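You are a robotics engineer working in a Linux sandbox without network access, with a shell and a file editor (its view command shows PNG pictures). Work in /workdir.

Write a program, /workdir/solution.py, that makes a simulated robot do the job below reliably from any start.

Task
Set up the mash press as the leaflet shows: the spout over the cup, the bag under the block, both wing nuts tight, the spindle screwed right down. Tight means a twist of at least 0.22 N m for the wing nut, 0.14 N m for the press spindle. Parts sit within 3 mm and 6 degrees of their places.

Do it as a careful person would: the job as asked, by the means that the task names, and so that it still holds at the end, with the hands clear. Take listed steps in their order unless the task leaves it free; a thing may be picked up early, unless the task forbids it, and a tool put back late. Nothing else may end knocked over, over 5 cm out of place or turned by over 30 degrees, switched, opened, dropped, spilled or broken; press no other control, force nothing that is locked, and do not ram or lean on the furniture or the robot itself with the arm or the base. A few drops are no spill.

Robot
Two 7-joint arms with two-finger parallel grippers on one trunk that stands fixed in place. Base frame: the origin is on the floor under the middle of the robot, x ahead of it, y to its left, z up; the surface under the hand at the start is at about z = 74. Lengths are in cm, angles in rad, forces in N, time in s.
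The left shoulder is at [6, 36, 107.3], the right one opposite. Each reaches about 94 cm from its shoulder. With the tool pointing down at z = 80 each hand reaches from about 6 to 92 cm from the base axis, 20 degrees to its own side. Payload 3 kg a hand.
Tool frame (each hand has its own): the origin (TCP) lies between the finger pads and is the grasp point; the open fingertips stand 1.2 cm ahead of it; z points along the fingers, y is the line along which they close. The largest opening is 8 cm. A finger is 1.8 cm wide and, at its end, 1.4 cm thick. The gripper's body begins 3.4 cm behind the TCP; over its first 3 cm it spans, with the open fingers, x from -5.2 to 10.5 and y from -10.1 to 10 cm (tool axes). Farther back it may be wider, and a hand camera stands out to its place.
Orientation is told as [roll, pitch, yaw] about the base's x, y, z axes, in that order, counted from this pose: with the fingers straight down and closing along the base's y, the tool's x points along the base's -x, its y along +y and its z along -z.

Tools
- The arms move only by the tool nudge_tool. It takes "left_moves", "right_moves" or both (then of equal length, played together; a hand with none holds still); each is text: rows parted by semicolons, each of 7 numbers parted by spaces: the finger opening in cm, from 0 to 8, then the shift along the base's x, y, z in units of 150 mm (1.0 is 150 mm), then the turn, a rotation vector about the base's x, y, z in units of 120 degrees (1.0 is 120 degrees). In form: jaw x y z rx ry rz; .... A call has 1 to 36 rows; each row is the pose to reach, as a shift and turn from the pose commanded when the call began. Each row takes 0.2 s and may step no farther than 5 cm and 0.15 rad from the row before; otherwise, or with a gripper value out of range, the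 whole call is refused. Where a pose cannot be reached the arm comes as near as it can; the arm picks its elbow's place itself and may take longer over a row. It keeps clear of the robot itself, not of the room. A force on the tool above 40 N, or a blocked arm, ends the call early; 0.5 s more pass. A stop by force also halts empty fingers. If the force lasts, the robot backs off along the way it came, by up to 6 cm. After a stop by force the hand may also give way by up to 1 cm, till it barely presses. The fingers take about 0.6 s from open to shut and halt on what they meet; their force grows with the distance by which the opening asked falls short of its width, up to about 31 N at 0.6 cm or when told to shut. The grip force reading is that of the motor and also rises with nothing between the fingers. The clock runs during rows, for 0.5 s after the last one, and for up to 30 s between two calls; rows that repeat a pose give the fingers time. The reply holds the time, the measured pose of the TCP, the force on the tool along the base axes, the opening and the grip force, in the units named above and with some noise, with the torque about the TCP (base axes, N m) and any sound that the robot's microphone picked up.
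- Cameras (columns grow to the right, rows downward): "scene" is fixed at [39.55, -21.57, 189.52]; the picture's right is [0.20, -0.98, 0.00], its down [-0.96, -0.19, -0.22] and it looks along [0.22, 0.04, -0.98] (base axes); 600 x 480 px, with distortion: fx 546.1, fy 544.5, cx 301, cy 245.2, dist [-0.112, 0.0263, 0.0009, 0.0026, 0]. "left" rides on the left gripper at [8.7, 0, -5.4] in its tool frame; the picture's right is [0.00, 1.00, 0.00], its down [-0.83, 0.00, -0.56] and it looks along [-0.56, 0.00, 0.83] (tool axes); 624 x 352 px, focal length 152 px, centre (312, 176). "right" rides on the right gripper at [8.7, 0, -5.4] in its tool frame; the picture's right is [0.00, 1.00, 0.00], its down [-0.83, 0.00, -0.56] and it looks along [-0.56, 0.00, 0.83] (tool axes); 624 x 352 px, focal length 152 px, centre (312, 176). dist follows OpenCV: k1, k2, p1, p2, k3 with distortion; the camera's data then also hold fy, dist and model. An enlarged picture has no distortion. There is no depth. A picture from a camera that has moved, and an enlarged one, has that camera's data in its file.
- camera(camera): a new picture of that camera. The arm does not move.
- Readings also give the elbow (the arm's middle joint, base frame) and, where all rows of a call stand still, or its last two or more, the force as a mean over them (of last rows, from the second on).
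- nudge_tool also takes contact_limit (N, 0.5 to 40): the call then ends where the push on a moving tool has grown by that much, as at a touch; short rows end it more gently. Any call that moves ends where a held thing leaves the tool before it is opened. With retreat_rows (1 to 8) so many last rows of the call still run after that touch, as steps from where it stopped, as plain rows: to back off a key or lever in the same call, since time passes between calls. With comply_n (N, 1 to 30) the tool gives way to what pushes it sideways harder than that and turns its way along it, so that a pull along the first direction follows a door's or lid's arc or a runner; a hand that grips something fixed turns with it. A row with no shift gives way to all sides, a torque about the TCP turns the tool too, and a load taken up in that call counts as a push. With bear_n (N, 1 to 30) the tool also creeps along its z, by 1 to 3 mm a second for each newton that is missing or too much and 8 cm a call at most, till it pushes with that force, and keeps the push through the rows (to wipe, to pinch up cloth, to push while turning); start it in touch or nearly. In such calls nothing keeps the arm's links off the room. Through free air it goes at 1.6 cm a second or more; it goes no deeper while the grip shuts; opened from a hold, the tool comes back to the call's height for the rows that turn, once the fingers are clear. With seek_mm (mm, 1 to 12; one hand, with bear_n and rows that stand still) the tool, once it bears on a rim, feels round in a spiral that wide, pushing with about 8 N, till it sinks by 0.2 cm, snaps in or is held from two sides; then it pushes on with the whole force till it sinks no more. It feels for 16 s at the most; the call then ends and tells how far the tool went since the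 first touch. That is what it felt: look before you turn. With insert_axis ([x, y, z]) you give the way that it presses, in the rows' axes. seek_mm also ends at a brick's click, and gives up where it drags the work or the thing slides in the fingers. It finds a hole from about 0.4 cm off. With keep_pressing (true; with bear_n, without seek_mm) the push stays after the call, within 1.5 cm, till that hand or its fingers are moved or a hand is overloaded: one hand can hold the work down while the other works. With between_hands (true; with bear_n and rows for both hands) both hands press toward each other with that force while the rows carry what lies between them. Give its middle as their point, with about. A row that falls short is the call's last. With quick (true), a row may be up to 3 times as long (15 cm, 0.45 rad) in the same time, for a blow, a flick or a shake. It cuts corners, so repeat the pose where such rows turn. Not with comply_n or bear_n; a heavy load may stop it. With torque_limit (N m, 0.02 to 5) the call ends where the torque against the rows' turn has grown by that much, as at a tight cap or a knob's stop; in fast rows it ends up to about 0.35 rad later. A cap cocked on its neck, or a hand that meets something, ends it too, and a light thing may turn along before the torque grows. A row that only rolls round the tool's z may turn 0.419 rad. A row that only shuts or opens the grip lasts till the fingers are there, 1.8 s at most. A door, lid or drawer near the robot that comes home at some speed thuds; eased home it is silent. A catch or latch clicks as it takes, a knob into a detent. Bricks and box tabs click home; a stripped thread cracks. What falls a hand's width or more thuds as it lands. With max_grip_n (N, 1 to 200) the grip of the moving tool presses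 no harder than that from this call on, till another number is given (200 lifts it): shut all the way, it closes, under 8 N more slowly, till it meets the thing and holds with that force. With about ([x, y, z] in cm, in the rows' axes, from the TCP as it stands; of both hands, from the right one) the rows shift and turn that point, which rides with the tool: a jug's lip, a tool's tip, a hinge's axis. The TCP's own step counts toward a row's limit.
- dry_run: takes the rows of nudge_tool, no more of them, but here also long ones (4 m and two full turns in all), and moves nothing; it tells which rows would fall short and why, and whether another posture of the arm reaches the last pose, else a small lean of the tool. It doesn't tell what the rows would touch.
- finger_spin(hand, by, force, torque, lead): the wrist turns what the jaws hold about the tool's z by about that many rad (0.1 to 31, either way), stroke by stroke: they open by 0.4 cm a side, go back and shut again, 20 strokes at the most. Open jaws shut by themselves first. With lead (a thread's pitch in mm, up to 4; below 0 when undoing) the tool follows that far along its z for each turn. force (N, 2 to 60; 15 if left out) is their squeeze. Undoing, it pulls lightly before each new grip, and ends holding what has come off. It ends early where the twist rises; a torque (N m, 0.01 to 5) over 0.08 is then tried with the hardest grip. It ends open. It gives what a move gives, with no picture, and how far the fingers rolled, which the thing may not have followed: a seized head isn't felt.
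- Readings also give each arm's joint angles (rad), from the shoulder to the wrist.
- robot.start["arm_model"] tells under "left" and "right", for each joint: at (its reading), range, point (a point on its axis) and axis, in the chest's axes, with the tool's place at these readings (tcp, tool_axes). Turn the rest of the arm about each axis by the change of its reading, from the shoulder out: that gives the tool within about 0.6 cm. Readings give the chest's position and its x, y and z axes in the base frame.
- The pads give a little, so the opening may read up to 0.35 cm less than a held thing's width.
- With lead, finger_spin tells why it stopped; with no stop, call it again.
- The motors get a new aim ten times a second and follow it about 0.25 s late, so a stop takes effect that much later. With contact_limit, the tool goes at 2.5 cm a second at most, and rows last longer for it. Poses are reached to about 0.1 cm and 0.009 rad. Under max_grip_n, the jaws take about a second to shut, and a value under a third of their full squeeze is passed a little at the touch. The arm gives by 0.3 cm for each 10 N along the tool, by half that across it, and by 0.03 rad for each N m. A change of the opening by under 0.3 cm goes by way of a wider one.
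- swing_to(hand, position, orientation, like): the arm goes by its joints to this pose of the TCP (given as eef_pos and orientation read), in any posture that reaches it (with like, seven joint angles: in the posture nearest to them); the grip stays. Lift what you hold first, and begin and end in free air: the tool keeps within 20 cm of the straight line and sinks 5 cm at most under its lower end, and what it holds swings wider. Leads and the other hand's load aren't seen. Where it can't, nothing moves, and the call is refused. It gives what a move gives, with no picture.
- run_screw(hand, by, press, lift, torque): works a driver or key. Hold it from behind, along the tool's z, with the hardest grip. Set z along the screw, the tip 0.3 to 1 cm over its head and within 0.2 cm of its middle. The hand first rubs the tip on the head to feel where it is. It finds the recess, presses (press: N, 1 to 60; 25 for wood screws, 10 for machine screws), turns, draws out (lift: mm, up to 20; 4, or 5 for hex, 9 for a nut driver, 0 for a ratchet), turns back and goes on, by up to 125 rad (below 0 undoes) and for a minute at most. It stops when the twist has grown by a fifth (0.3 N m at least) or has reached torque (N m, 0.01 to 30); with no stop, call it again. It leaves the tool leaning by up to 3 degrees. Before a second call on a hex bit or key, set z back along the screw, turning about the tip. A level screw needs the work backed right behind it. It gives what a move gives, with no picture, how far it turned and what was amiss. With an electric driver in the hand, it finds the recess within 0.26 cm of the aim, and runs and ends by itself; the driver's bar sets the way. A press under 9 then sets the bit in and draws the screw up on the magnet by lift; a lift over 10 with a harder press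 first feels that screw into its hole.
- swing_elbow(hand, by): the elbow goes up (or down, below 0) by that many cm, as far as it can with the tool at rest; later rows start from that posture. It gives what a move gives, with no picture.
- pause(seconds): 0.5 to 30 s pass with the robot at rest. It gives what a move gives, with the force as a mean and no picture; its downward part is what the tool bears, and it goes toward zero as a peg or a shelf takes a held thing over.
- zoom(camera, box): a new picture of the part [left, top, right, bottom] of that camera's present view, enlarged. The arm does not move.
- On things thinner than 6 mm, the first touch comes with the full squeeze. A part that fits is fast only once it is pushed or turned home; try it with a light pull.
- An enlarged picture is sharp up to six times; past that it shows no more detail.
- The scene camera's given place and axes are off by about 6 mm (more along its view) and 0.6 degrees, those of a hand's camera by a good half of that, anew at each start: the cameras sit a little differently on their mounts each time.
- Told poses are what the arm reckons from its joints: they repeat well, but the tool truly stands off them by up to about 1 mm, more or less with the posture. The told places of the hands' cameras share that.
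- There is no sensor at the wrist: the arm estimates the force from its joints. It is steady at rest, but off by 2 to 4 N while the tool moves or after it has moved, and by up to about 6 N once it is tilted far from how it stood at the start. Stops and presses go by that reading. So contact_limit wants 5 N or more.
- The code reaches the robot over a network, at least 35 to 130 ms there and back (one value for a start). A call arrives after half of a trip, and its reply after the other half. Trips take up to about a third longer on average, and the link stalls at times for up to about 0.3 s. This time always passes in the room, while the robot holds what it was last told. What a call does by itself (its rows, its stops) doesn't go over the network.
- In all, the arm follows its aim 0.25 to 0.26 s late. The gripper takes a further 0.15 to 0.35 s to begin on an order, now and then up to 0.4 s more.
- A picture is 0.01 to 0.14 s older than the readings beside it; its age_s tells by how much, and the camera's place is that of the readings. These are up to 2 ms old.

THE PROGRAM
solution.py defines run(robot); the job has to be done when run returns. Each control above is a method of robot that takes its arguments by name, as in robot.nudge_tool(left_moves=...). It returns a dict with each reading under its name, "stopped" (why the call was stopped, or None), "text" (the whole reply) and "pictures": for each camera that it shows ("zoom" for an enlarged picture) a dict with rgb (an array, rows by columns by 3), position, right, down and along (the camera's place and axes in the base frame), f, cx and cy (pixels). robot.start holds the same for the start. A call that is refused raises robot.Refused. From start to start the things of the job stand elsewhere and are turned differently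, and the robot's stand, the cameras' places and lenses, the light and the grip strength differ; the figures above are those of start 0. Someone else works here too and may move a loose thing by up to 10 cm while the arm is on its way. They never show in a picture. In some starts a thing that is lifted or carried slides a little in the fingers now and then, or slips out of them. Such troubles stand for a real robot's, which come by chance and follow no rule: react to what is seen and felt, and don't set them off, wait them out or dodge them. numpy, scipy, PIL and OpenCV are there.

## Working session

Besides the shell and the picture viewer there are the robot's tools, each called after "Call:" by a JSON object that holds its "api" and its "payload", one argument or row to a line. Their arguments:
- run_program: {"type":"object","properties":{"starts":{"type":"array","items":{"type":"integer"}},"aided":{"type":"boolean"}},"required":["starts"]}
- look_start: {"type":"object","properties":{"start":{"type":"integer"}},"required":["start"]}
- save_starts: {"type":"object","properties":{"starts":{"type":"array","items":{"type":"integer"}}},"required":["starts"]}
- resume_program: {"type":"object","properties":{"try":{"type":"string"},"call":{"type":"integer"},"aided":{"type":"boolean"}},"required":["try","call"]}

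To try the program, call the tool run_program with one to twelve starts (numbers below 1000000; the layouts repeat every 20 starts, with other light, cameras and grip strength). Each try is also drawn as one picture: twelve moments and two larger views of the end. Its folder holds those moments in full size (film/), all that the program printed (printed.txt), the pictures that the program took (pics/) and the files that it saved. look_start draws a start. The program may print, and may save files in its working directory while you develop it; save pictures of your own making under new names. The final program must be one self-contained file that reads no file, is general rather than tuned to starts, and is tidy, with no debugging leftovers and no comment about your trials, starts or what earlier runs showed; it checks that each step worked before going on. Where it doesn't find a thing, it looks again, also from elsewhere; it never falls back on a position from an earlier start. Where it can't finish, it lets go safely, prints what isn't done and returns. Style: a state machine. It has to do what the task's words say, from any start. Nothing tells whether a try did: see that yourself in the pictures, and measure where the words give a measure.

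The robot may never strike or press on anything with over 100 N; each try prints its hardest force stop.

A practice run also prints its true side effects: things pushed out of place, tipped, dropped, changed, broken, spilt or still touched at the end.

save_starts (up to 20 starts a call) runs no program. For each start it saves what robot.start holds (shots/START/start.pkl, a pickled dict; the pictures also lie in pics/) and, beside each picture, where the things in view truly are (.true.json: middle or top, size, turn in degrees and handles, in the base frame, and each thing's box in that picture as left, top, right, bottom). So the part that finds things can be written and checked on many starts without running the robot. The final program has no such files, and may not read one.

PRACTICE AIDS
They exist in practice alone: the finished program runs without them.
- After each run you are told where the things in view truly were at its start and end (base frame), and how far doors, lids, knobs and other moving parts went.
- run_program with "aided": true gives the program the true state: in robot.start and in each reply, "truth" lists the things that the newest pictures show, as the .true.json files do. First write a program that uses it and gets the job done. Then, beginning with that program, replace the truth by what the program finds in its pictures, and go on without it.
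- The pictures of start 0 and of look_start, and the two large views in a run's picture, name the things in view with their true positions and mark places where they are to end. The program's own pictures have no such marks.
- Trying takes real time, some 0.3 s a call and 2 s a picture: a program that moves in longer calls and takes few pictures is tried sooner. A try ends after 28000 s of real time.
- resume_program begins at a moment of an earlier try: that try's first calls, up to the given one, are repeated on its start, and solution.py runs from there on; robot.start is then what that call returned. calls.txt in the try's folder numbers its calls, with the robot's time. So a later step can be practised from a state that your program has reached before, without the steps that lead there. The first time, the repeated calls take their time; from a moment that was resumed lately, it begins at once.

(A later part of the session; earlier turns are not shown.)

View /workdir/tmp/v.png

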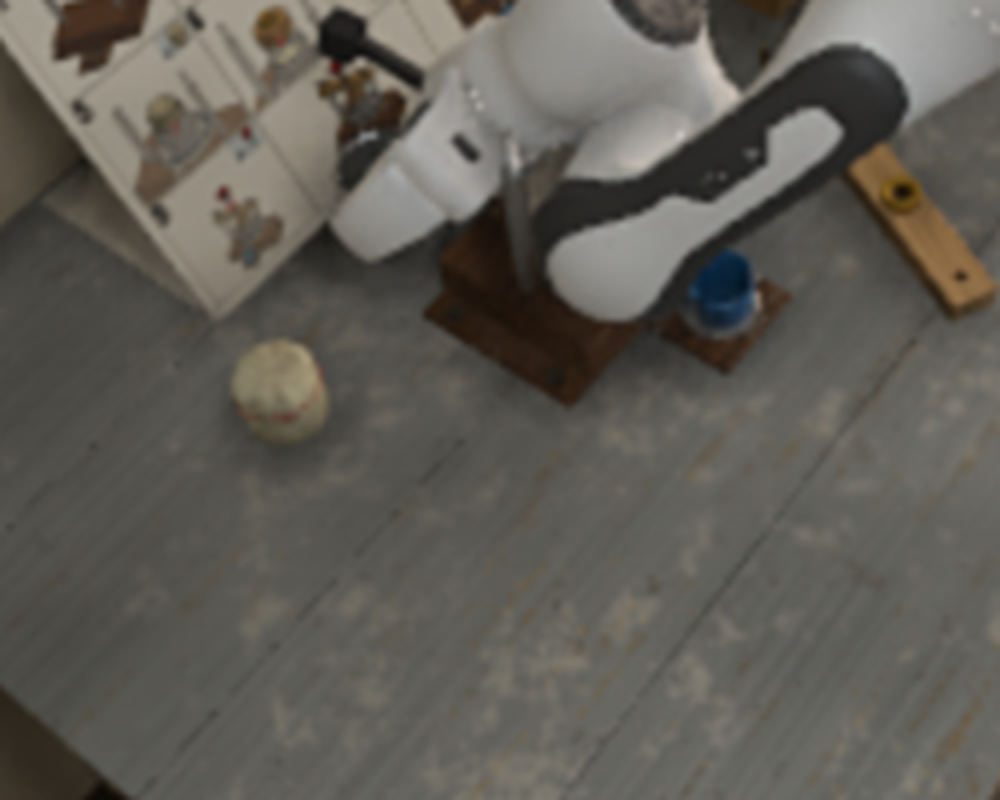

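```bash
cd /workdir && ls && cmp solution.py solution_062.py && wc -l src/*.py && cat src/60_plan.py
```

```text
__pycache__
brief.sh
build.sh
calib_test.py
dev.json
dev.py
devlib.py
ed.py
expl.py
finals.py
finals2.py
geo.py
hooks.py
last.sh
lay.py
lib_now.py
m1.py
m2.py
m3.py
m4.py
m5.py
meas.py
mont.py
pics
plain.py
runs
sec.sh
shots
showlog.py
solution.py
solution_062.py
src
src_v1
src_v2
src_v3
src_v4
src_v5
src_v6
src_v7
start0
summ.py
t1.py
t_127.py
t_78.py
t_82.py
t_a.py
t_acc.py
t_app.py
t_arm.py
t_b.py
t_bag.py
t_bag2.py
t_bag3.py
t_bag4.py
t_bag5.py
t_bel.py
t_bias.py
t_cal.py
t_close.py
t_col.py
t_col2.py
t_det.py
t_dim.py
t_dims.py
t_fall.py
t_fk.py
t_g.py
t_gap.py
t_grip.py
t_held.py
t_hunt.py
t_hunt2.py
t_leaf.py
t_low.py
t_low2.py
t_map.py
t_mem.py
t_mill.py
t_moved.py
t_neg.py
t_nut.py
t_opt.py
t_p2.py
t_pan.py
t_path.py
t_plan.py
t_press.py
t_show.py
t_slid.py
t_sp.py
t_tone.py
t_top.py
t_v.py
t_v2.py
t_why.py
t_world.py
tmp
   22 src/00_head.py
  101 src/10_geometry.py
  173 src/20_shapes.py
  215 src/25_things.py
  446 src/30_view.py
  182 src/40_arm.py
  108 src/50_scene.py
  267 src/60_plan.py
  432 src/70_job.py
 1946 total
# ------------------------------------------------------------------------------------ planning

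PITCHES = 0.15 * np.arange(-7, 8)
LEANS = np.array([pose(turn=(roll, 0, 0)) @ pose(turn=(0, pitch, 0)) @ FINGERS_DOWN
                  for pitch, roll in product(0.1 * np.arange(-13, 14), 0.25 * np.arange(-3, 4))])
FAR = 2.0
STAGING_COST = 1.0


def gap_to(pieces, tool, points):
    """How near the points come to pieces that ride with the tool; FAR at the most."""
    local = (points - tool[:3, 3]) @ tool[:3, :3]
    local = local[(local[:, 2] > -10.4 - FAR) & (np.abs(local[:, 1]) < 10.2 + FAR)
                  & (np.abs(local[:, 0] - 2.85) < 8.05 + FAR) & (local[:, 2] < 1.2 + FAR)]
    return distance(placed(pieces), local).min(initial=FAR)


def lowest(pieces, tool):
    """The height above the table of the lowest corner of boxes that ride with the tool."""
    ups = tool[..., 2, :]
    corners = [ups @ piece.frame[:, 3] - np.abs(ups[..., :3]) @ piece.half for piece in pieces]
    return np.min(corners, axis=0) - TABLE


def detours(start, goal):
    """The stops of ways to the goal: straight, or in a curve to come in from one side."""
    yield [start, goal]
    for radius, angle, aside in product((11, 18), np.arange(12) * PI / 6, (-9, 0, 9)):
        gate = shifted(goal, radius * np.cos(angle), radius * np.sin(angle))
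        bend = shifted((start + gate) / 2, *unit((gate - start)[1::-1]) * (aside, -aside))
        if all(41 < x < 86 and -52 < y < max(start[1], goal[1]) + 3 for x, y in (gate[:2], bend[:2])):
            yield [start, bend, gate, goal]


class Relief:
    """The height of what stands on the table, each thing taken 1.1 cm wider all round."""
    CORNER, CELL = np.array([0.0, -120.0]), 0.25

    def __init__(self, points):
        heights = np.zeros((520, 800), np.float32)
        np.maximum.at(heights, self.cells(points), points[:, 2] - TABLE)
        self.heights = cv2.dilate(heights, cv2.getStructuringElement(cv2.MORPH_ELLIPSE, (9, 9)))

    def cells(self, points):
        cells = ((points[..., :2] - self.CORNER) / self.CELL).astype(int).clip(0, (519, 799))
        return cells[..., 0], cells[..., 1]

    def under(self, points):
        return self.heights[self.cells(points)]


@dataclass
class Plan:
    """One pick and place: to the thing's seat, or to a better spot on the table."""
    hand: Hand
    hold: Hold
    grasp: np.ndarray           # the stance in which the thing is gripped
    held: np.ndarray            # the thing's pose in the tool frame once it is gripped
    cost: float
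    release: np.ndarray = None  # the stance in which it is let go
    seats: bool = False
    seen: np.ndarray = None     # the thing's pose in the tool frame by its outline alone
    misses: int = 0


class Planner:
    """Chooses grasps and paths for one thing, keeping clear of all the others."""

    def __init__(self, scene, thing=None):
        self.scene, self.thing = scene, thing
        self.points = scene.cloud(thing)
        self.tree = cKDTree(self.points)

    def room(self, hand, stance, pieces, load=None):
        """The joints' ease and the clearance of arm, hand and load (points in the tool frame)."""
        ease, links = hand.posture(stance)
        tool = tool_pose(stance)
        if ease < 0.03 or lowest(pieces, tool) < 0.03:
            return -1.0, -1.0
        beside = np.minimum(self.tree.query(links, distance_upper_bound=12)[0], links[:, 2] - TABLE)
        gaps = [gap_to(pieces, tool, self.points), (beside - GIRTHS).min() / (2 + lean_of(stance))]
        if load is not None:
            gaps.append(self.tree.query(carry(tool, load), distance_upper_bound=FAR)[0].min())
        return ease, min(gaps)

    def cost(self, hand, stance, hold):
        """The risk of a stance with open fingers and of the way down to it; endless if there is no room."""
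        ease, gap = self.room(hand, stance, hold.gripper)
        for rise in range(6, 19, 3) if gap > 0.12 else ():
            gap = min(gap, gap_to(hold.gripper, tool_pose(shifted(stance, z=rise)), self.points) - 0.2)
        if gap < 0.12:
            return np.inf
        return (1.5 * max(0.5 - ease, 0) + 0.5 * max(1 / gap - 1 / 1.3, 0)
                + 0.02 * abs(stance[3] - hand.bearing(tool_pose(stance)) - 0.4 * hand.sign))

    def reaches(self, hands, place, rolls=(0.0,)):
        """Ways to grip the thing at this place, not yet checked, the plainest first."""
        plans = []
        for hold, roll in product(self.thing.kind.holds, rolls):
            frame = place @ hold.frame
            slope = roll + (0.0 if hold.by_tips else np.arcsin(np.clip(frame[2, 0], -1, 1)))
            for side, pitch in product((-1, 1), PITCHES if abs(frame[2, 0]) < 0.48 + abs(roll) else ()):
                tool = (yawed(yaw_of(frame), *frame[:3, 3]) @ pose(turn=(0, -slope, 0))
                        @ pose(turn=(pitch, 0, 0)) @ yawed(side * PI / 2) @ FINGERS_DOWN @ pose(z=-hold.back))
                lift = max(hold.floor + 0.25 - lowest(hold.gripper[:6], tool), 0.0)
                tool[2, 3] += lift
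                tool[:2, 3] += hold.by_tips * np.clip(2 * tool[2, 0], -0.28, 0.28) * tool[:2, 0]
                for skew in hold.skews if lift < (1.05 if hold.by_tips else 0.85) else ():
                    turned = yawed(skew, *frame[:2, 3]) @ pose(*-frame[:2, 3]) @ tool
                    failed = sum(np.linalg.norm((turned - other)[:3] * (8, 8, 8, 1)) < 4
                                 for other in self.thing.failures)
                    cost = (hold.risk + 0.8 * (abs(pitch) + abs(slope) + abs(skew) + lift) + 3 * abs(roll)
                            + 0.6 * failed)
                    plans += [Plan(hand, hold, hand.stance_for(turned), inverse(tool) @ place,
                                   cost + 0.3 * (hand.sign < 0)) for hand in hands]
        return sorted(plans, key=lambda plan: plan.cost)

    def grasp_cost(self, plan, place):
        """The cost of a plan with the risk of its grasp added."""
        own = carry(place, self.thing.kind.cloud)
        cost = self.cost(plan.hand, plan.grasp, plan.hold)
        if np.isinf(cost) or gap_to(plan.hold.gripper, tool_pose(plan.grasp), own) < 0.1:
            return np.inf
        if plan.hand.posture(shifted(plan.grasp, z=HOVER))[0] < 0:
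            return np.inf
        return plan.cost + cost

    def best_release(self, plan, places, most_lean):
        """The cost and the stance of the best way to put the held thing at one of these places."""
        options = [(np.inf, None)]
        for place in places:
            stance = plan.hand.stance_for(place @ inverse(plan.held))
            if lean_of(stance) < most_lean and plan.hand.posture(shifted(stance, z=HOVER))[0] > 0:
                options.append((self.cost(plan.hand, stance, plan.hold) + lean_of(stance), stance))
        return min(options, key=lambda option: option[0])

    def direct(self, hand, place, limit=np.inf):
        """The best plan that takes the thing from this place to its seat, if any is below limit."""
        seat = self.scene.seat_of(self.thing) @ pose(z=self.thing.drop)
        step = {"pan": 2 * PI, "beam": PI}.get(self.thing.name, PI / 16)
        seats = [seat @ yawed(yaw) for yaw in np.arange(0, 2 * PI, step)]
        best, known = None, {}
        for plan in self.reaches([hand], place):
            if plan.hold.seats and plan.cost < limit and (cost := self.grasp_cost(plan, place)) < limit:
                key = (plan.held[:3, 2:] if len(seats) > 2 else plan.held).round(2).tobytes()
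                if key not in known:
                    known[key] = self.best_release(plan, seats, 0.85)
                cost += known[key][0] + 4 * max(plan.held[0, 2] - 0.2, 0)   # its foot is to stay in view
                if cost < limit:
                    limit = cost
                    best = replace(plan, cost=limit, release=known[key][1], seats=True)
        return best

    def spots(self, hand, start):
        """Free spots on the table within easy reach of this and the right hand, the best first."""
        grid = np.array(list(product(range(44, 66, 2), range(-50 if hand.sign > 0 else -20, 14, 2))), float)
        free = cKDTree(self.points[:, :2]).query(grid)[0]
        merit = np.minimum(free, 13) - 0.06 * np.linalg.norm(grid - start, axis=1)
        merit -= 0.1 * np.abs(grid[:, 0] - 54)
        spots = []
        for spot in grid[np.argsort(-merit)]:
            if all(np.linalg.norm(spot - other) > 7 for other in spots):
                spots.append(spot)
        return spots[:5]

    def attitudes(self, plan):
        """The best ways to set the held thing down, as (cost, its pose over the table's origin).

        A fallen thing is to be turned till it settles by itself as it rests. Failing that, it is
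        laid squarely on its side, where it stays and can be gripped better.
        """
        kind = self.thing.kind
        tools = tool_pose(plan.grasp)[None] if kind.rests(self.thing.place) else LEANS
        places = tools @ plan.held
        points = carry_each(places, kind.cloud)
        bottoms = points[..., 2].min(axis=1)
        falls = np.maximum(bottoms - TABLE + 0.45 - lowest(plan.hold.gripper, tools), 0.0)
        before, after = abs(kind.tipped(self.thing.place)), np.abs(kind.tipped(places))
        costs = np.where(after < 0.7, 3 * after + 1.5 * (after > 0.45),
                         11 - 3 * np.clip(before, PI / 2, 2.2) + 3 * np.abs(after - PI / 2))
        costs += 1.5 * falls + (PI - tilt_of(tools)) ** 2
        return [(costs[k], pose(*-points[k, :, :2].mean(axis=0), TABLE + falls[k] - bottoms[k]) @ places[k])
                for k in np.argsort(costs)[:2] if falls[k] < 2.5]

    def staged(self, plan, lying, right):
        """The plan with a spot added to set the thing down, from which the right hand can go on."""
        kind, best = self.thing.kind, replace(plan, cost=99.0)
        for spot in self.spots(plan.hand, plan.grasp[:2]):
            moved = [yawed(yaw, *spot) @ lying for yaw in np.arange(12) * PI / 6]
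            moved = [place for place in moved
                     if self.tree.query(carry(place, kind.cloud), distance_upper_bound=FAR)[0].min() > 1.5]
            for places in [[place] for place in moved] if kind.period_at(lying) else [moved]:
                cost, release = self.best_release(plan, places, 1.5)
                cost += plan.cost
                if cost < best.cost and kind.rests(self.thing.place):
                    onward = self.direct(right, kind.settled(places[0]), best.cost - cost)
                    cost += onward.cost if onward else np.inf
                if cost < best.cost:
                    best = replace(plan, cost=cost, release=release)
            if best.release is not None:
                return best
        return None

    def by_stages(self, hands, rolls):
        """The best plan that sets the thing down elsewhere, with the pads rolled off its faces that far."""
        place, options = self.thing.place, []
        for plan in self.reaches(hands, place, rolls):
            promising = len(options) < 6 or plan.cost < options[5][0].cost
            if promising and np.isfinite(cost := self.grasp_cost(plan, place)):
                options += [(replace(plan, cost=cost + more), lying) for more, lying in self.attitudes(plan)]
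                options.sort(key=lambda option: option[0].cost)
        return next(filter(None, (self.staged(*option, hands[0]) for option in options[:6])), None)

    def plan(self, hands):
        """The best next pick and place for the thing; None if there is none."""
        right, place = hands[0], self.thing.place
        direct = self.direct(right, place) if abs(self.thing.kind.tipped(place)) < 0.13 else None
        if direct and direct.cost < STAGING_COST + 0.6:
            return direct
        staged = self.by_stages(hands, (0.0,))
        if direct:
            return staged if staged and staged.cost + STAGING_COST < direct.cost else direct
        return staged or self.by_stages(hands, (-0.35, -0.18, 0.18, 0.35))

    def path(self, hand, goal, held=None):
        """Stances that lead to the goal; None if there is no way."""
        start, pieces = hand.stance, gripper(max(hand.jaw, hand.width))
        load = None if held is None else carry(held, self.thing.kind.skin)
        low = [] if held is None else self.low_ways(start, goal, pieces, load)
        for floor, gap, choice in ((2.0, 1.0, low), (7.0, 1.5, self.high_ways(hand, start, goal))):
            for ways in choice:
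                if all(self.passable(hand, stance, pieces, load, floor, gap)
                       for stance in between(ways, 2.0, 0.2)):
                    return [*ways, goal]
        return None

    def passable(self, hand, stance, pieces, load, floor, gap):
        tool = tool_pose(stance)
        bottom = lowest(pieces, tool) if load is None else carry(tool, load)[:, 2].min() - TABLE
        return bottom > floor and self.room(hand, stance, pieces, load)[1] > gap

    @staticmethod
    def high_ways(hand, start, goal):
        """Ways up, across and down, the lowest first."""
        middle = stance_at(*hand.shoulder[:2] + 56 * unit((start + goal)[:2] / 2 - hand.shoulder[:2]),
                           0.0, (start[3] + goal[3]) / 2)
        for stops, height in product(([start, goal], [start, middle, goal]), TABLE + np.arange(10, 39, 4)):
            yield [np.r_[stop[:2], max(stop[2], height), stop[3:]] for stop in stops]

    def low_ways(self, start, goal, pieces, load):
        """Ways on which a load stays low and over bare table; where a fall does least harm first."""
        relief, body = Relief(self.points), np.vstack([load, skin(pieces, 1.5)[0]])
        options = []
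        for stops in detours(start * (1, 1, 0, 1, 1, 1), goal * (1, 1, 0, 1, 1, 1)):
            ways = np.array([stops[0], *between(stops, 2.0, 0.13)])
            points = np.array([carry(tool_pose(stance), body) for stance in ways])
            ground = relief.under(points)
            for floor in (3.0, 8.0, 14.0):
                need = TABLE + (np.maximum(ground + 2.0, floor) - points[..., 2]).max(axis=1)
                need = np.maximum(ndimage.maximum_filter1d(need, 3), np.r_[start[2], 0 * need[2:], goal[2]])
                heights = np.minimum(np.maximum.accumulate(need), np.maximum.accumulate(need[::-1])[::-1])
                fall = heights + points[:, :len(load), 2].min(axis=1) - TABLE
                harm = np.where(ground[:, :len(load)].max(axis=1) > 0, 3 * fall + 5, fall)
                rows = 1 + np.abs(np.diff(heights, prepend=start[2])) / 4
                rows[-1] += (heights[-1] - goal[2]) / 4
                options.append((harm @ rows, np.c_[ways[:, :2], heights, ways[:, 3:]]))
        return [ways for _, ways in sorted(options, key=lambda option: option[0])]
```

```bash
cd /workdir && cat src/70_job.py
```

```text
# ------------------------------------------------------------------------------------- the job

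class State(Enum):
    """Each state names the method of Job that works it."""
    SURVEY = "survey"           # overlook the whole table
    CHOOSE = "choose"           # take up the leaflet's next step
    SEARCH = "search"           # look round where the part was last
    EXAMINE = "examine"         # look closely at a part that has fallen over
    PLAN = "plan"
    APPROACH = "approach"
    GRIP = "grip"
    CARRY = "carry"
    SET_DOWN = "set_down"       # on the table, to be gripped anew
    SEAT = "seat"
    INSPECT = "inspect"
    PEER = "peer"               # into the barrel, at the bag
    CENTRE = "centre"
    SCREW = "screw"
    FINISH = "finish"
    END = None


# Stances from which the hands overlook the table: x, y, yaw, pitch.
TOURS = {
    "left": [(50, 14, 0.0, 0.25), (72, 8, -0.3, 0.0), (64, 14, -1.57, 0.1), (66, 10, -3.0, 0.2)],
    "right": [(50, -32, 0.0, 0.25), (66, -66, -0.2, 0.0), (76, -46, 0.0, 0.0), (74, -18, 0.3, 0.1),
              (64, -28, 1.57, 0.0), (72, -38, 3.0, 0.15), (62, -22, -1.3, 0.0)],
}
# Where to aim beside a seat after one miss, after two, and so on.
ASIDE = [(0.0, 0.0)] + [(radius * np.cos(angle), radius * np.sin(angle))
                        for radius in (0.13, 0.28) for angle in np.arange(6) * PI / 3]
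SAGS = (0.0, 0.5, 1.0)      # how far down in the fingers to look for a part that was carried
TRUST = 0.6                 # the weight given to a sideways slide or a turn that one picture shows
FOUR_SIDES = (np.arange(4) - 1) * PI / 2
MAX_SETBACKS, MAX_TOURS = 20, 12


class Job:
    """The state machine: each state is a method that returns the next state."""

    def __init__(self, robot):
        self.link = Link(robot)
        self.hands = self.right, self.left = Hand(self.link, "right"), Hand(self.link, "left")
        self.scene = Scene()
        self.part = self.step = None
        self.tours = self.centrings = 0

    def run(self):
        state = State.SURVEY
        while state is not State.END:
            state = getattr(self, state.value)()

    def setback(self, why, state):
        """Goes on in that state, unless this part has had its share of trouble."""
        print(f"{self.part.name}: {why}")
        self.part.setbacks += 1
        return state if self.part.setbacks <= MAX_SETBACKS else State.FINISH

    def withdraw(self, hand, x, y):
        """Takes the empty hand to a place high over its own side."""
        goal = stance_at(x, -y * hand.sign, TABLE + 38)
        if not hand.is_at(goal, 2.0):
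            here = hand.stance
            path = self.scene.known() and Planner(self.scene).path(hand, goal)
            hand.move(*path or [shifted(here, z=max(goal[2] - here[2], 0)), goal])

    def untwist(self, hand):
        """A shoulder that has wound up is brought back before it meets the end of its range."""
        if abs(hand.reading("joint angles")[0]) > 1.9:
            self.withdraw(hand, 56, 36)
            hand.unwind()

    def park(self, hand):
        self.untwist(hand)
        self.withdraw(hand, 34, 50)

    def travel(self, hand, goal, held=None):
        """Takes the hand to the goal over all that is on the table; tells whether it got there."""
        self.park(self.right if hand is self.left else self.left)
        if held is None:
            self.untwist(hand)
        hand.lift_elbow()
        path = Planner(self.scene, None if held is None else self.part).path(hand, goal, held)
        if not path or hand.move(*path[:-1]):
            return False
        if not hand.is_at(goal):
            hand.lift_elbow()
            hand.move(goal)
        return hand.is_at(goal)

    def look_round(self, hand, place, height, points=None, turns=(-0.5, 1.1), back=0.0):
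        """Pictures from several sides, with the hand that high up and that far back from the place."""
        yaws, views = hand.bearing(place) + hand.sign * np.array(turns), []
        if abs(yaws[0] - hand.stance[3]) > abs(yaws[-1] - hand.stance[3]):
            yaws = yaws[::-1]
        for yaw in yaws:
            reach = (place - yawed(yaw) @ pose(back))[:2, 3] - hand.shoulder[:2]
            x, y = hand.shoulder[:2] + unit(reach) * np.clip(np.linalg.norm(reach), 30, 74)
            if self.travel(hand, stance_at(x, y, TABLE + height, yaw)):
                views.append(hand.look(points))
        return views

    def tour(self, hand):
        """Pictures of the hand's side of the table; each tour takes them from other places."""
        x0, y0, z0, yaw0 = ((0, 0, 32, 0.0), (-4, 5, 33, 0.3), (-3, -5, 35, -0.3))[self.tours % 3]
        views = []
        for x, y, yaw, pitch in TOURS[hand.side]:
            hand.move(stance_at(x + x0, y + y0, TABLE + z0, yaw + yaw0, pitch), step=4.8)
            views.append(hand.look())
        if hand.white is None:
            hand.white = table_grey(views)
        return views

    def gauge_press(self, views):
        """Finds and measures the press, and by it how the cameras sit on the hands."""
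        press, wide = self.scene.press, views[self.right]
        for slack in (0.8, 0.5) if self.scene.find(press, wide, FAINT) else ():
            press.place = refine(wide, press.kind, press.place, (), slack, mount_of=self.right)
        if press.place is None or belief(wide, press.kind, press.place) < SURE:
            press.place, self.right.mount = None, np.eye(4)
            return
        close = self.look_round(self.right, press.place, STUD_TIP + 7, carry(press.place, press.kind.skin),
                                FOUR_SIDES)
        press.place = refine(wide + close, press.kind, press.place, (), 0.2, mount_of=self.right)
        for slack in (0.8, 0.5):
            refine(views[self.left], press.kind, press.place, (), slack, FIXED, mount_of=self.left)

    def survey(self):
        """Finds all that is not yet seated."""
        if self.tours == MAX_TOURS:
            return State.FINISH
        views = {}
        for hand, other in ((self.left, self.right), (self.right, self.left)):
            self.park(other)
            if self.scene.known():
                self.park(hand)
            views[hand] = self.tour(hand)
        self.tours += 1
        if self.scene.press.place is None:
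            self.gauge_press(views)
        if self.scene.press.place is None:
            print("press: not found on the table")
            return State.SURVEY
        for part in self.scene.parts:
            if not part.done:
                part.place = None
        self.scene.find_all(views[self.right] + views[self.left])
        return State.CHOOSE

    def choose(self):
        self.part = next((part for part in self.scene.parts if not part.done), None)
        if self.part is None:
            return State.FINISH
        if self.part.place is None:
            print(f"{self.part.name}: not found on the table")
            return State.INSPECT
        return State.PLAN if self.part.kind.rests(self.part.place) else State.EXAMINE

    def locate(self, close):
        """Looks for the part from four sides of where it was last known to be."""
        part = self.part
        middle = carry(part.place, part.kind.skin).mean(axis=0)
        frame = middle + (part.kind.size / 2 + 2) * np.vstack([np.eye(3), -np.eye(3)]) if close else None
        on_press = np.linalg.norm(middle[:2] - self.scene.press.place[:2, 3]) < 10
        height, back = (31, 5) if on_press and not close else (24 if close else 27, 10)
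        views = self.look_round(self.left if middle[1] > 8 else self.right, pose(*middle), height, frame,
                                FOUR_SIDES, back)
        return len(views) > 1 and self.scene.find(part, views, LIKELY if close else SURE, CLEAR)

    def search(self):
        if not self.locate(close=False):
            return State.SURVEY
        return State.PLAN if self.part.kind.rests(self.part.place) else State.EXAMINE

    def examine(self):
        """Takes close pictures of a part that has fallen, to tell exactly how it lies."""
        return State.PLAN if self.locate(close=True) else self.setback("cannot make it out", State.SURVEY)

    def plan(self):
        self.step = Planner(self.scene, self.part).plan(self.hands)
        return State.APPROACH if self.step else self.setback("no way to grip it", State.SURVEY)

    def agrees(self, view, place, share=1.0):
        """Whether a close picture agrees with this place; less will do if the part was found there anew."""
        part = self.part
        least = LIKELY if np.linalg.norm(place[:3, 3] - part.doubted) < 1.0 else part.kind.plain
        scene = [view], part.kind, place, self.scene.solids(part)
        if belief(*scene) > share * least or not traces(*scene):
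            return True
        part.doubted = place[:3, 3]
        return False

    def approach(self):
        """Takes the open hand over the part, and looks whether and where exactly it lies."""
        part, step, hand = self.part, self.step, self.step.hand
        hand.jaw = step.hold.opening
        if not self.travel(hand, shifted(step.grasp, z=HOVER)):
            part.failures.append(tool_pose(step.grasp))
            return self.setback("could not get over it", State.SEARCH)
        view = hand.look(carry(part.place, part.kind.halo_and_skin))
        place = refine([view], part.kind, part.place, self.scene.solids(part), 0.8)
        if not self.agrees(view, place):
            return self.setback("it is not where it was", State.SEARCH)
        step.grasp = stance_of(place @ inverse(part.place) @ tool_pose(step.grasp), step.grasp[3])
        part.place = place
        if np.isinf(Planner(self.scene, part).grasp_cost(step, place)):
            part.failures.append(tool_pose(step.grasp))
            return self.setback("no room for the fingers", State.PLAN)
        return State.GRIP

    def in_fingers(self, expected, sags=(0.0,), around=np.zeros((0, 3))):
        """The held part's pose in the tool frame by its outline, and the picture that shows it."""
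        part, hand, others = self.part, self.step.hand, self.scene.solids(self.part)
        part.place = hand.tool @ expected
        view = hand.look(np.vstack([carry(part.place, part.kind.halo_and_skin), around]))
        fits = {sag: refine([view], part.kind, pose(z=-sag) @ part.place, others, 0.3, IN_FINGERS, hand.tool)
                for sag in sags}
        sag = max(sags, key=lambda sag: edge_match([view], part.kind, fits[sag], others) - 0.1 * sag)
        return inverse(hand.tool) @ fits[sag], view

    def grip(self):
        """Takes hold of the part and notes how it looks in the fingers."""
        part, step, hand = self.part, self.step, self.step.hand
        if hand.take(step.grasp, step.hold):
            step.seen, view = self.in_fingers(step.held)
            if self.agrees(view, hand.tool @ step.seen, 0.8):
                return State.CARRY
            hand.set_jaw(step.hold.opening)
        part.failures.append(tool_pose(step.grasp))
        hand.move(shifted(hand.aim, z=HOVER))
        return self.setback("could not grip it", State.SEARCH)

    def carry(self):
        part, step, hand = self.part, self.step, self.step.hand
        height = part.mouth - part.drop + 2.5 if step.seats else 2.0
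        arrived = self.travel(hand, shifted(step.release, z=height), step.held)
        if not hand.holds(step.hold):
            return self.lost()
        if not arrived:
            return self.put_back("could not carry it over")
        return State.SEAT if step.seats else State.SET_DOWN

    def lost(self):
        """A part that slips out over its seat may have fallen into it."""
        part, hand = self.part, self.step.hand
        part.place = pose(*(hand.tool @ self.step.held)[:2, 3], TABLE)
        if hand.width < 0.15:       # empty fingers that opened inside a hollow part would take it along
            hand.move(shifted(hand.aim, z=2.5))
        hand.set_jaw(self.step.hold.opening)
        over_seat = np.linalg.norm((part.place - self.scene.seat_of(part))[:2, 3]) < 3
        return self.setback("it slipped from the fingers", State.INSPECT if over_seat else State.SEARCH)

    def put_back(self, why):
        """Sends the held part back to where it was taken; failing that, it goes down right here."""
        step = self.step
        print(f"{self.part.name}: {why}")
        self.part.failures.append(tool_pose(step.grasp))
        if step.release is step.grasp:
            step.release = np.r_[step.hand.stance[:2], step.grasp[2], step.hand.stance[3:]]
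            return State.SET_DOWN
        step.release, step.seats = step.grasp, False
        return State.CARRY

    def let_go(self, back=0.0):
        """Opens the fingers and draws them up, and that far back along themselves."""
        hand = self.step.hand
        hand.set_jaw(self.step.hold.opening)
        self.part.place = hand.tool @ self.step.held
        hand.move(shifted(hand.aim, *1.5 * UP - back * hand.tool[:3, 2]), step=0.75)

    def set_down(self):
        hand = self.step.hand
        hand.lift_elbow()
        hand.move(shifted(self.step.release, z=-0.2), step=0.3, contact_limit=TOUCH)
        self.let_go(back=2.0)
        self.part.failures.append(tool_pose(self.step.grasp))       # so as not to go round in circles
        return self.setback("set down to be gripped anew", State.SEARCH)

    def sight(self):
        """The held part's pose in the tool frame, as it may have slid; measures a loose guide anew."""
        part, step, guide = self.part, self.step, self.part.guide
        if guide is self.scene.press:
            seen, _ = self.in_fingers(step.seen, SAGS)
        else:
            seen, view = self.in_fingers(step.seen, SAGS, carry(guide.place, guide.kind.skin))
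            guide.place = refine([view], guide.kind, guide.place, self.scene.solids(guide), 0.2, SLIDING)
        tool = step.hand.tool
        slide = tool @ seen @ inverse(tool @ step.seen)
        points = carry(tool @ step.held, part.kind.skin)
        shifts = carry(slide, points) - points
        if np.linalg.norm(shifts, axis=1).max() < 0.55 and shifts[:, 2].mean() > -0.2:
            return step.held
        turn = turned_about(points.mean(axis=0), TRUST * Rotation.from_matrix(slide[:3, :3]).as_rotvec())
        return inverse(tool) @ pose(*shifts.mean(axis=0) * (TRUST, TRUST, 1)) @ turn @ tool @ step.held

    def seat(self):
        """Lowers the held part home by touch; after a miss it rises to aim a little aside."""
        part, step, hand = self.part, self.step, self.step.hand
        hand.lift_elbow()
        held, seat = self.sight(), self.scene.seat_of(part)
        turn = yaw_of(inverse(seat) @ hand.tool @ held)
        turn -= wrap(turn, part.kind.period) if part.keyed else 0.0
        goal = shifted(stance_of(seat @ yawed(turn) @ inverse(held), hand.stance[3]), *ASIDE[step.misses])
        hand.move(shifted(goal, z=part.mouth + 1.6))
        for height in (part.mouth + 0.7, part.drop - part.press_on):
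            if hand.holds(step.hold):
                hand.move(shifted(goal, z=height), step=0.25, contact_limit=TOUCH)
        caught = goal[2] + part.caught
        if part.thread and hand.stance[2] > caught and hand.holds(step.hold) and hand.feel_in():
            caught += 0.3
        if hand.stance[2] < caught and hand.holds(step.hold):
            self.let_go()
            return State.INSPECT
        if hand.holds(step.hold):
            hand.move(np.r_[hand.aim[:2], goal[2] + part.mouth + 2.0, hand.aim[3:]], step=0.6)
        if not hand.holds(step.hold):
            return self.lost()
        step.misses += 1
        tries = 3 if part.thread else len(ASIDE)
        return State.SEAT if step.misses < tries else self.put_back("it does not go in")

    def inspect(self):
        """Looks whether the part sits in its seat, and for a screw, how far down it is."""
        part, kind = self.part, self.part.kind
        seat, others = self.scene.seat_of(part), self.scene.solids(part)
        rises = spaced(0.0, part.mouth, 0.6)
        points = np.vstack([carry(seat @ pose(z=rise), kind.halo_and_skin) for rise in rises])
        views = self.look_round(self.right, seat, max(points[:, 2].max() - TABLE, STUD_TIP + 1) + 3, points)
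        yaws = [0.0] if part.keyed else kind.yaws(seat)
        place = likeliest(views, kind, [seat @ yawed(yaw, z=rise) for yaw, rise in product(yaws, rises)],
                          others, 0.15)
        if part.name == "pan":
            place = by_accent(views, kind, place, others)
        if part.name != "bag":      # in the barrel it shows no sharp edges
            place = refine(views, kind, place, others, 0.4, IN_SEAT)
        scene = views, kind, place, others
        if belief(*scene) < LIKELY or edge_match(*scene) < kind.plain - 0.13:
            return self.setback("it is not in its seat", State.SURVEY if part.place is None else State.SEARCH)
        error = inverse(seat) @ place
        part.place = place if kind.period else place @ yawed(-yaw_of(place))
        if part.thread and error[2, 3] < part.caught:
            if not part.tight:
                return State.SCREW
            if error[2, 3] > 0.35:
                part.tight = False
                return self.setback("it is not right down", State.SCREW)
        elif part.name == "bag" and error[2, 3] < 0.35:
            return State.PEER
        elif (np.hypot(*error[:2, 3]) > 0.3 or error[2, 3] > 0.35 or tilt_of(error) > 0.07
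              or part.keyed and abs(yaw_of(error)) > 0.07):
            return self.setback("it sits askew", State.PLAN)
        part.done = True
        return State.CHOOSE

    def peer(self):
        """Looks straight down into the barrel, whether it and the bag are on the press's axis."""
        press, barrel, bag = self.scene.press, self.scene.barrel, self.part
        views = self.look_round(self.right, press.place, STUD_TIP + 4, carry(barrel.place, barrel.kind.skin),
                                (1.9, 3.0), -CAMERA_BACK)
        barrel.place = refine(views, barrel.kind, barrel.place, self.scene.solids(barrel), 0.3, SLIDING)
        bag.place = by_shading(views, self.scene.seat_of(bag))
        axes = np.array([thing.place[:2, 3] for thing in (press, barrel, bag)])
        if np.linalg.norm(axes - np.roll(axes, 1, axis=0), axis=1).max() > 0.2 and self.centrings < 2:
            return self.setback("it lies off the middle", State.CENTRE)
        bag.done = True
        return State.CHOOSE

    def centre(self):
        """Shifts the barrel aside on the pan and back, so that its wall pushes the bag to the middle."""
        hand, barrel = self.right, self.scene.barrel
        axis, step = self.scene.press.place[:2, 3], Planner(self.scene, barrel).direct(hand, barrel.place)
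        self.centrings += 1
        if step:
            hand.jaw = step.hold.opening
            if self.travel(hand, shifted(step.grasp, z=HOVER)) and hand.take(step.grasp, step.hold):
                middle = shifted(step.grasp, *axis - barrel.place[:2, 3])
                hand.move(shifted(middle, *0.3 * unit(axis - self.part.place[:2, 3])), contact_limit=TOUCH)
                hand.move(middle, contact_limit=TOUCH)
                hand.set_jaw(step.hold.opening)
            hand.move(shifted(hand.aim, z=HOVER))
        return State.PEER

    def screw(self):
        """Turns the part by half turns, gripping anew for each, till it is tight."""
        part, hand, thread = self.part, self.right, self.part.thread
        lowest_grip = self.scene.seat_of(part) @ thread.hold.frame
        grip = part.place @ thread.hold.frame
        last, floor = hand.bearing(grip) - 0.7, lowest_grip[2, 3]
        stance = stance_at(*lowest_grip[:2, 3], np.clip(grip[2, 3], floor, floor + part.drop),
                           last + (yaw_of(grip) + PI / 2 - last) % PI)
        hand.jaw = thread.hold.opening
        if (not self.travel(hand, shifted(stance, z=4))
                or hand.move(shifted(stance, z=1), contact_limit=TOUCH)
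                or hand.move(stance, step=0.25, contact_limit=TOUCH)):
            return self.setback("could not get the fingers round it", State.INSPECT)
        for _ in range(24):
            if stance[3] < last + 0.3:
                hand.set_jaw(thread.hold.opening)
                stance[3] += PI
                hand.roll_to(stance)
            hand.set_jaw(0.0, max_grip_n=thread.hold.force)
            if not hand.holds(thread.hold):
                break
            stance[2:4] = max(stance[2] - thread.pitch * (stance[3] - last) / (2 * PI), floor), last
            if hand.roll_to(stance, torque_limit=0.3):
                stance[3] = hand.aim[3]
                part.tight = self.tighten(stance, thread.torque)
                if part.tight:
                    break
        hand.set_jaw(thread.hold.opening)
        hand.move(shifted(hand.aim, z=4))
        return State.INSPECT if part.tight else self.setback("it did not get tight", State.INSPECT)

    def tighten(self, stance, torque):
        """Turns the stance on in small steps till the twist is there; tells whether it came."""
        for _ in range(15):
            if self.right.twist() > torque:
                return True
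            stance[3] -= 0.06
            self.right.roll_to(stance)
        return False

    def finish(self):
        for hand in self.hands:
            self.park(hand)
        left = [part.name for part in self.scene.parts if not part.done]
        print("Not done: " + ", ".join(left) if left else "The press is set up.")
        return State.END


def run(robot):
    Job(robot).run()
```

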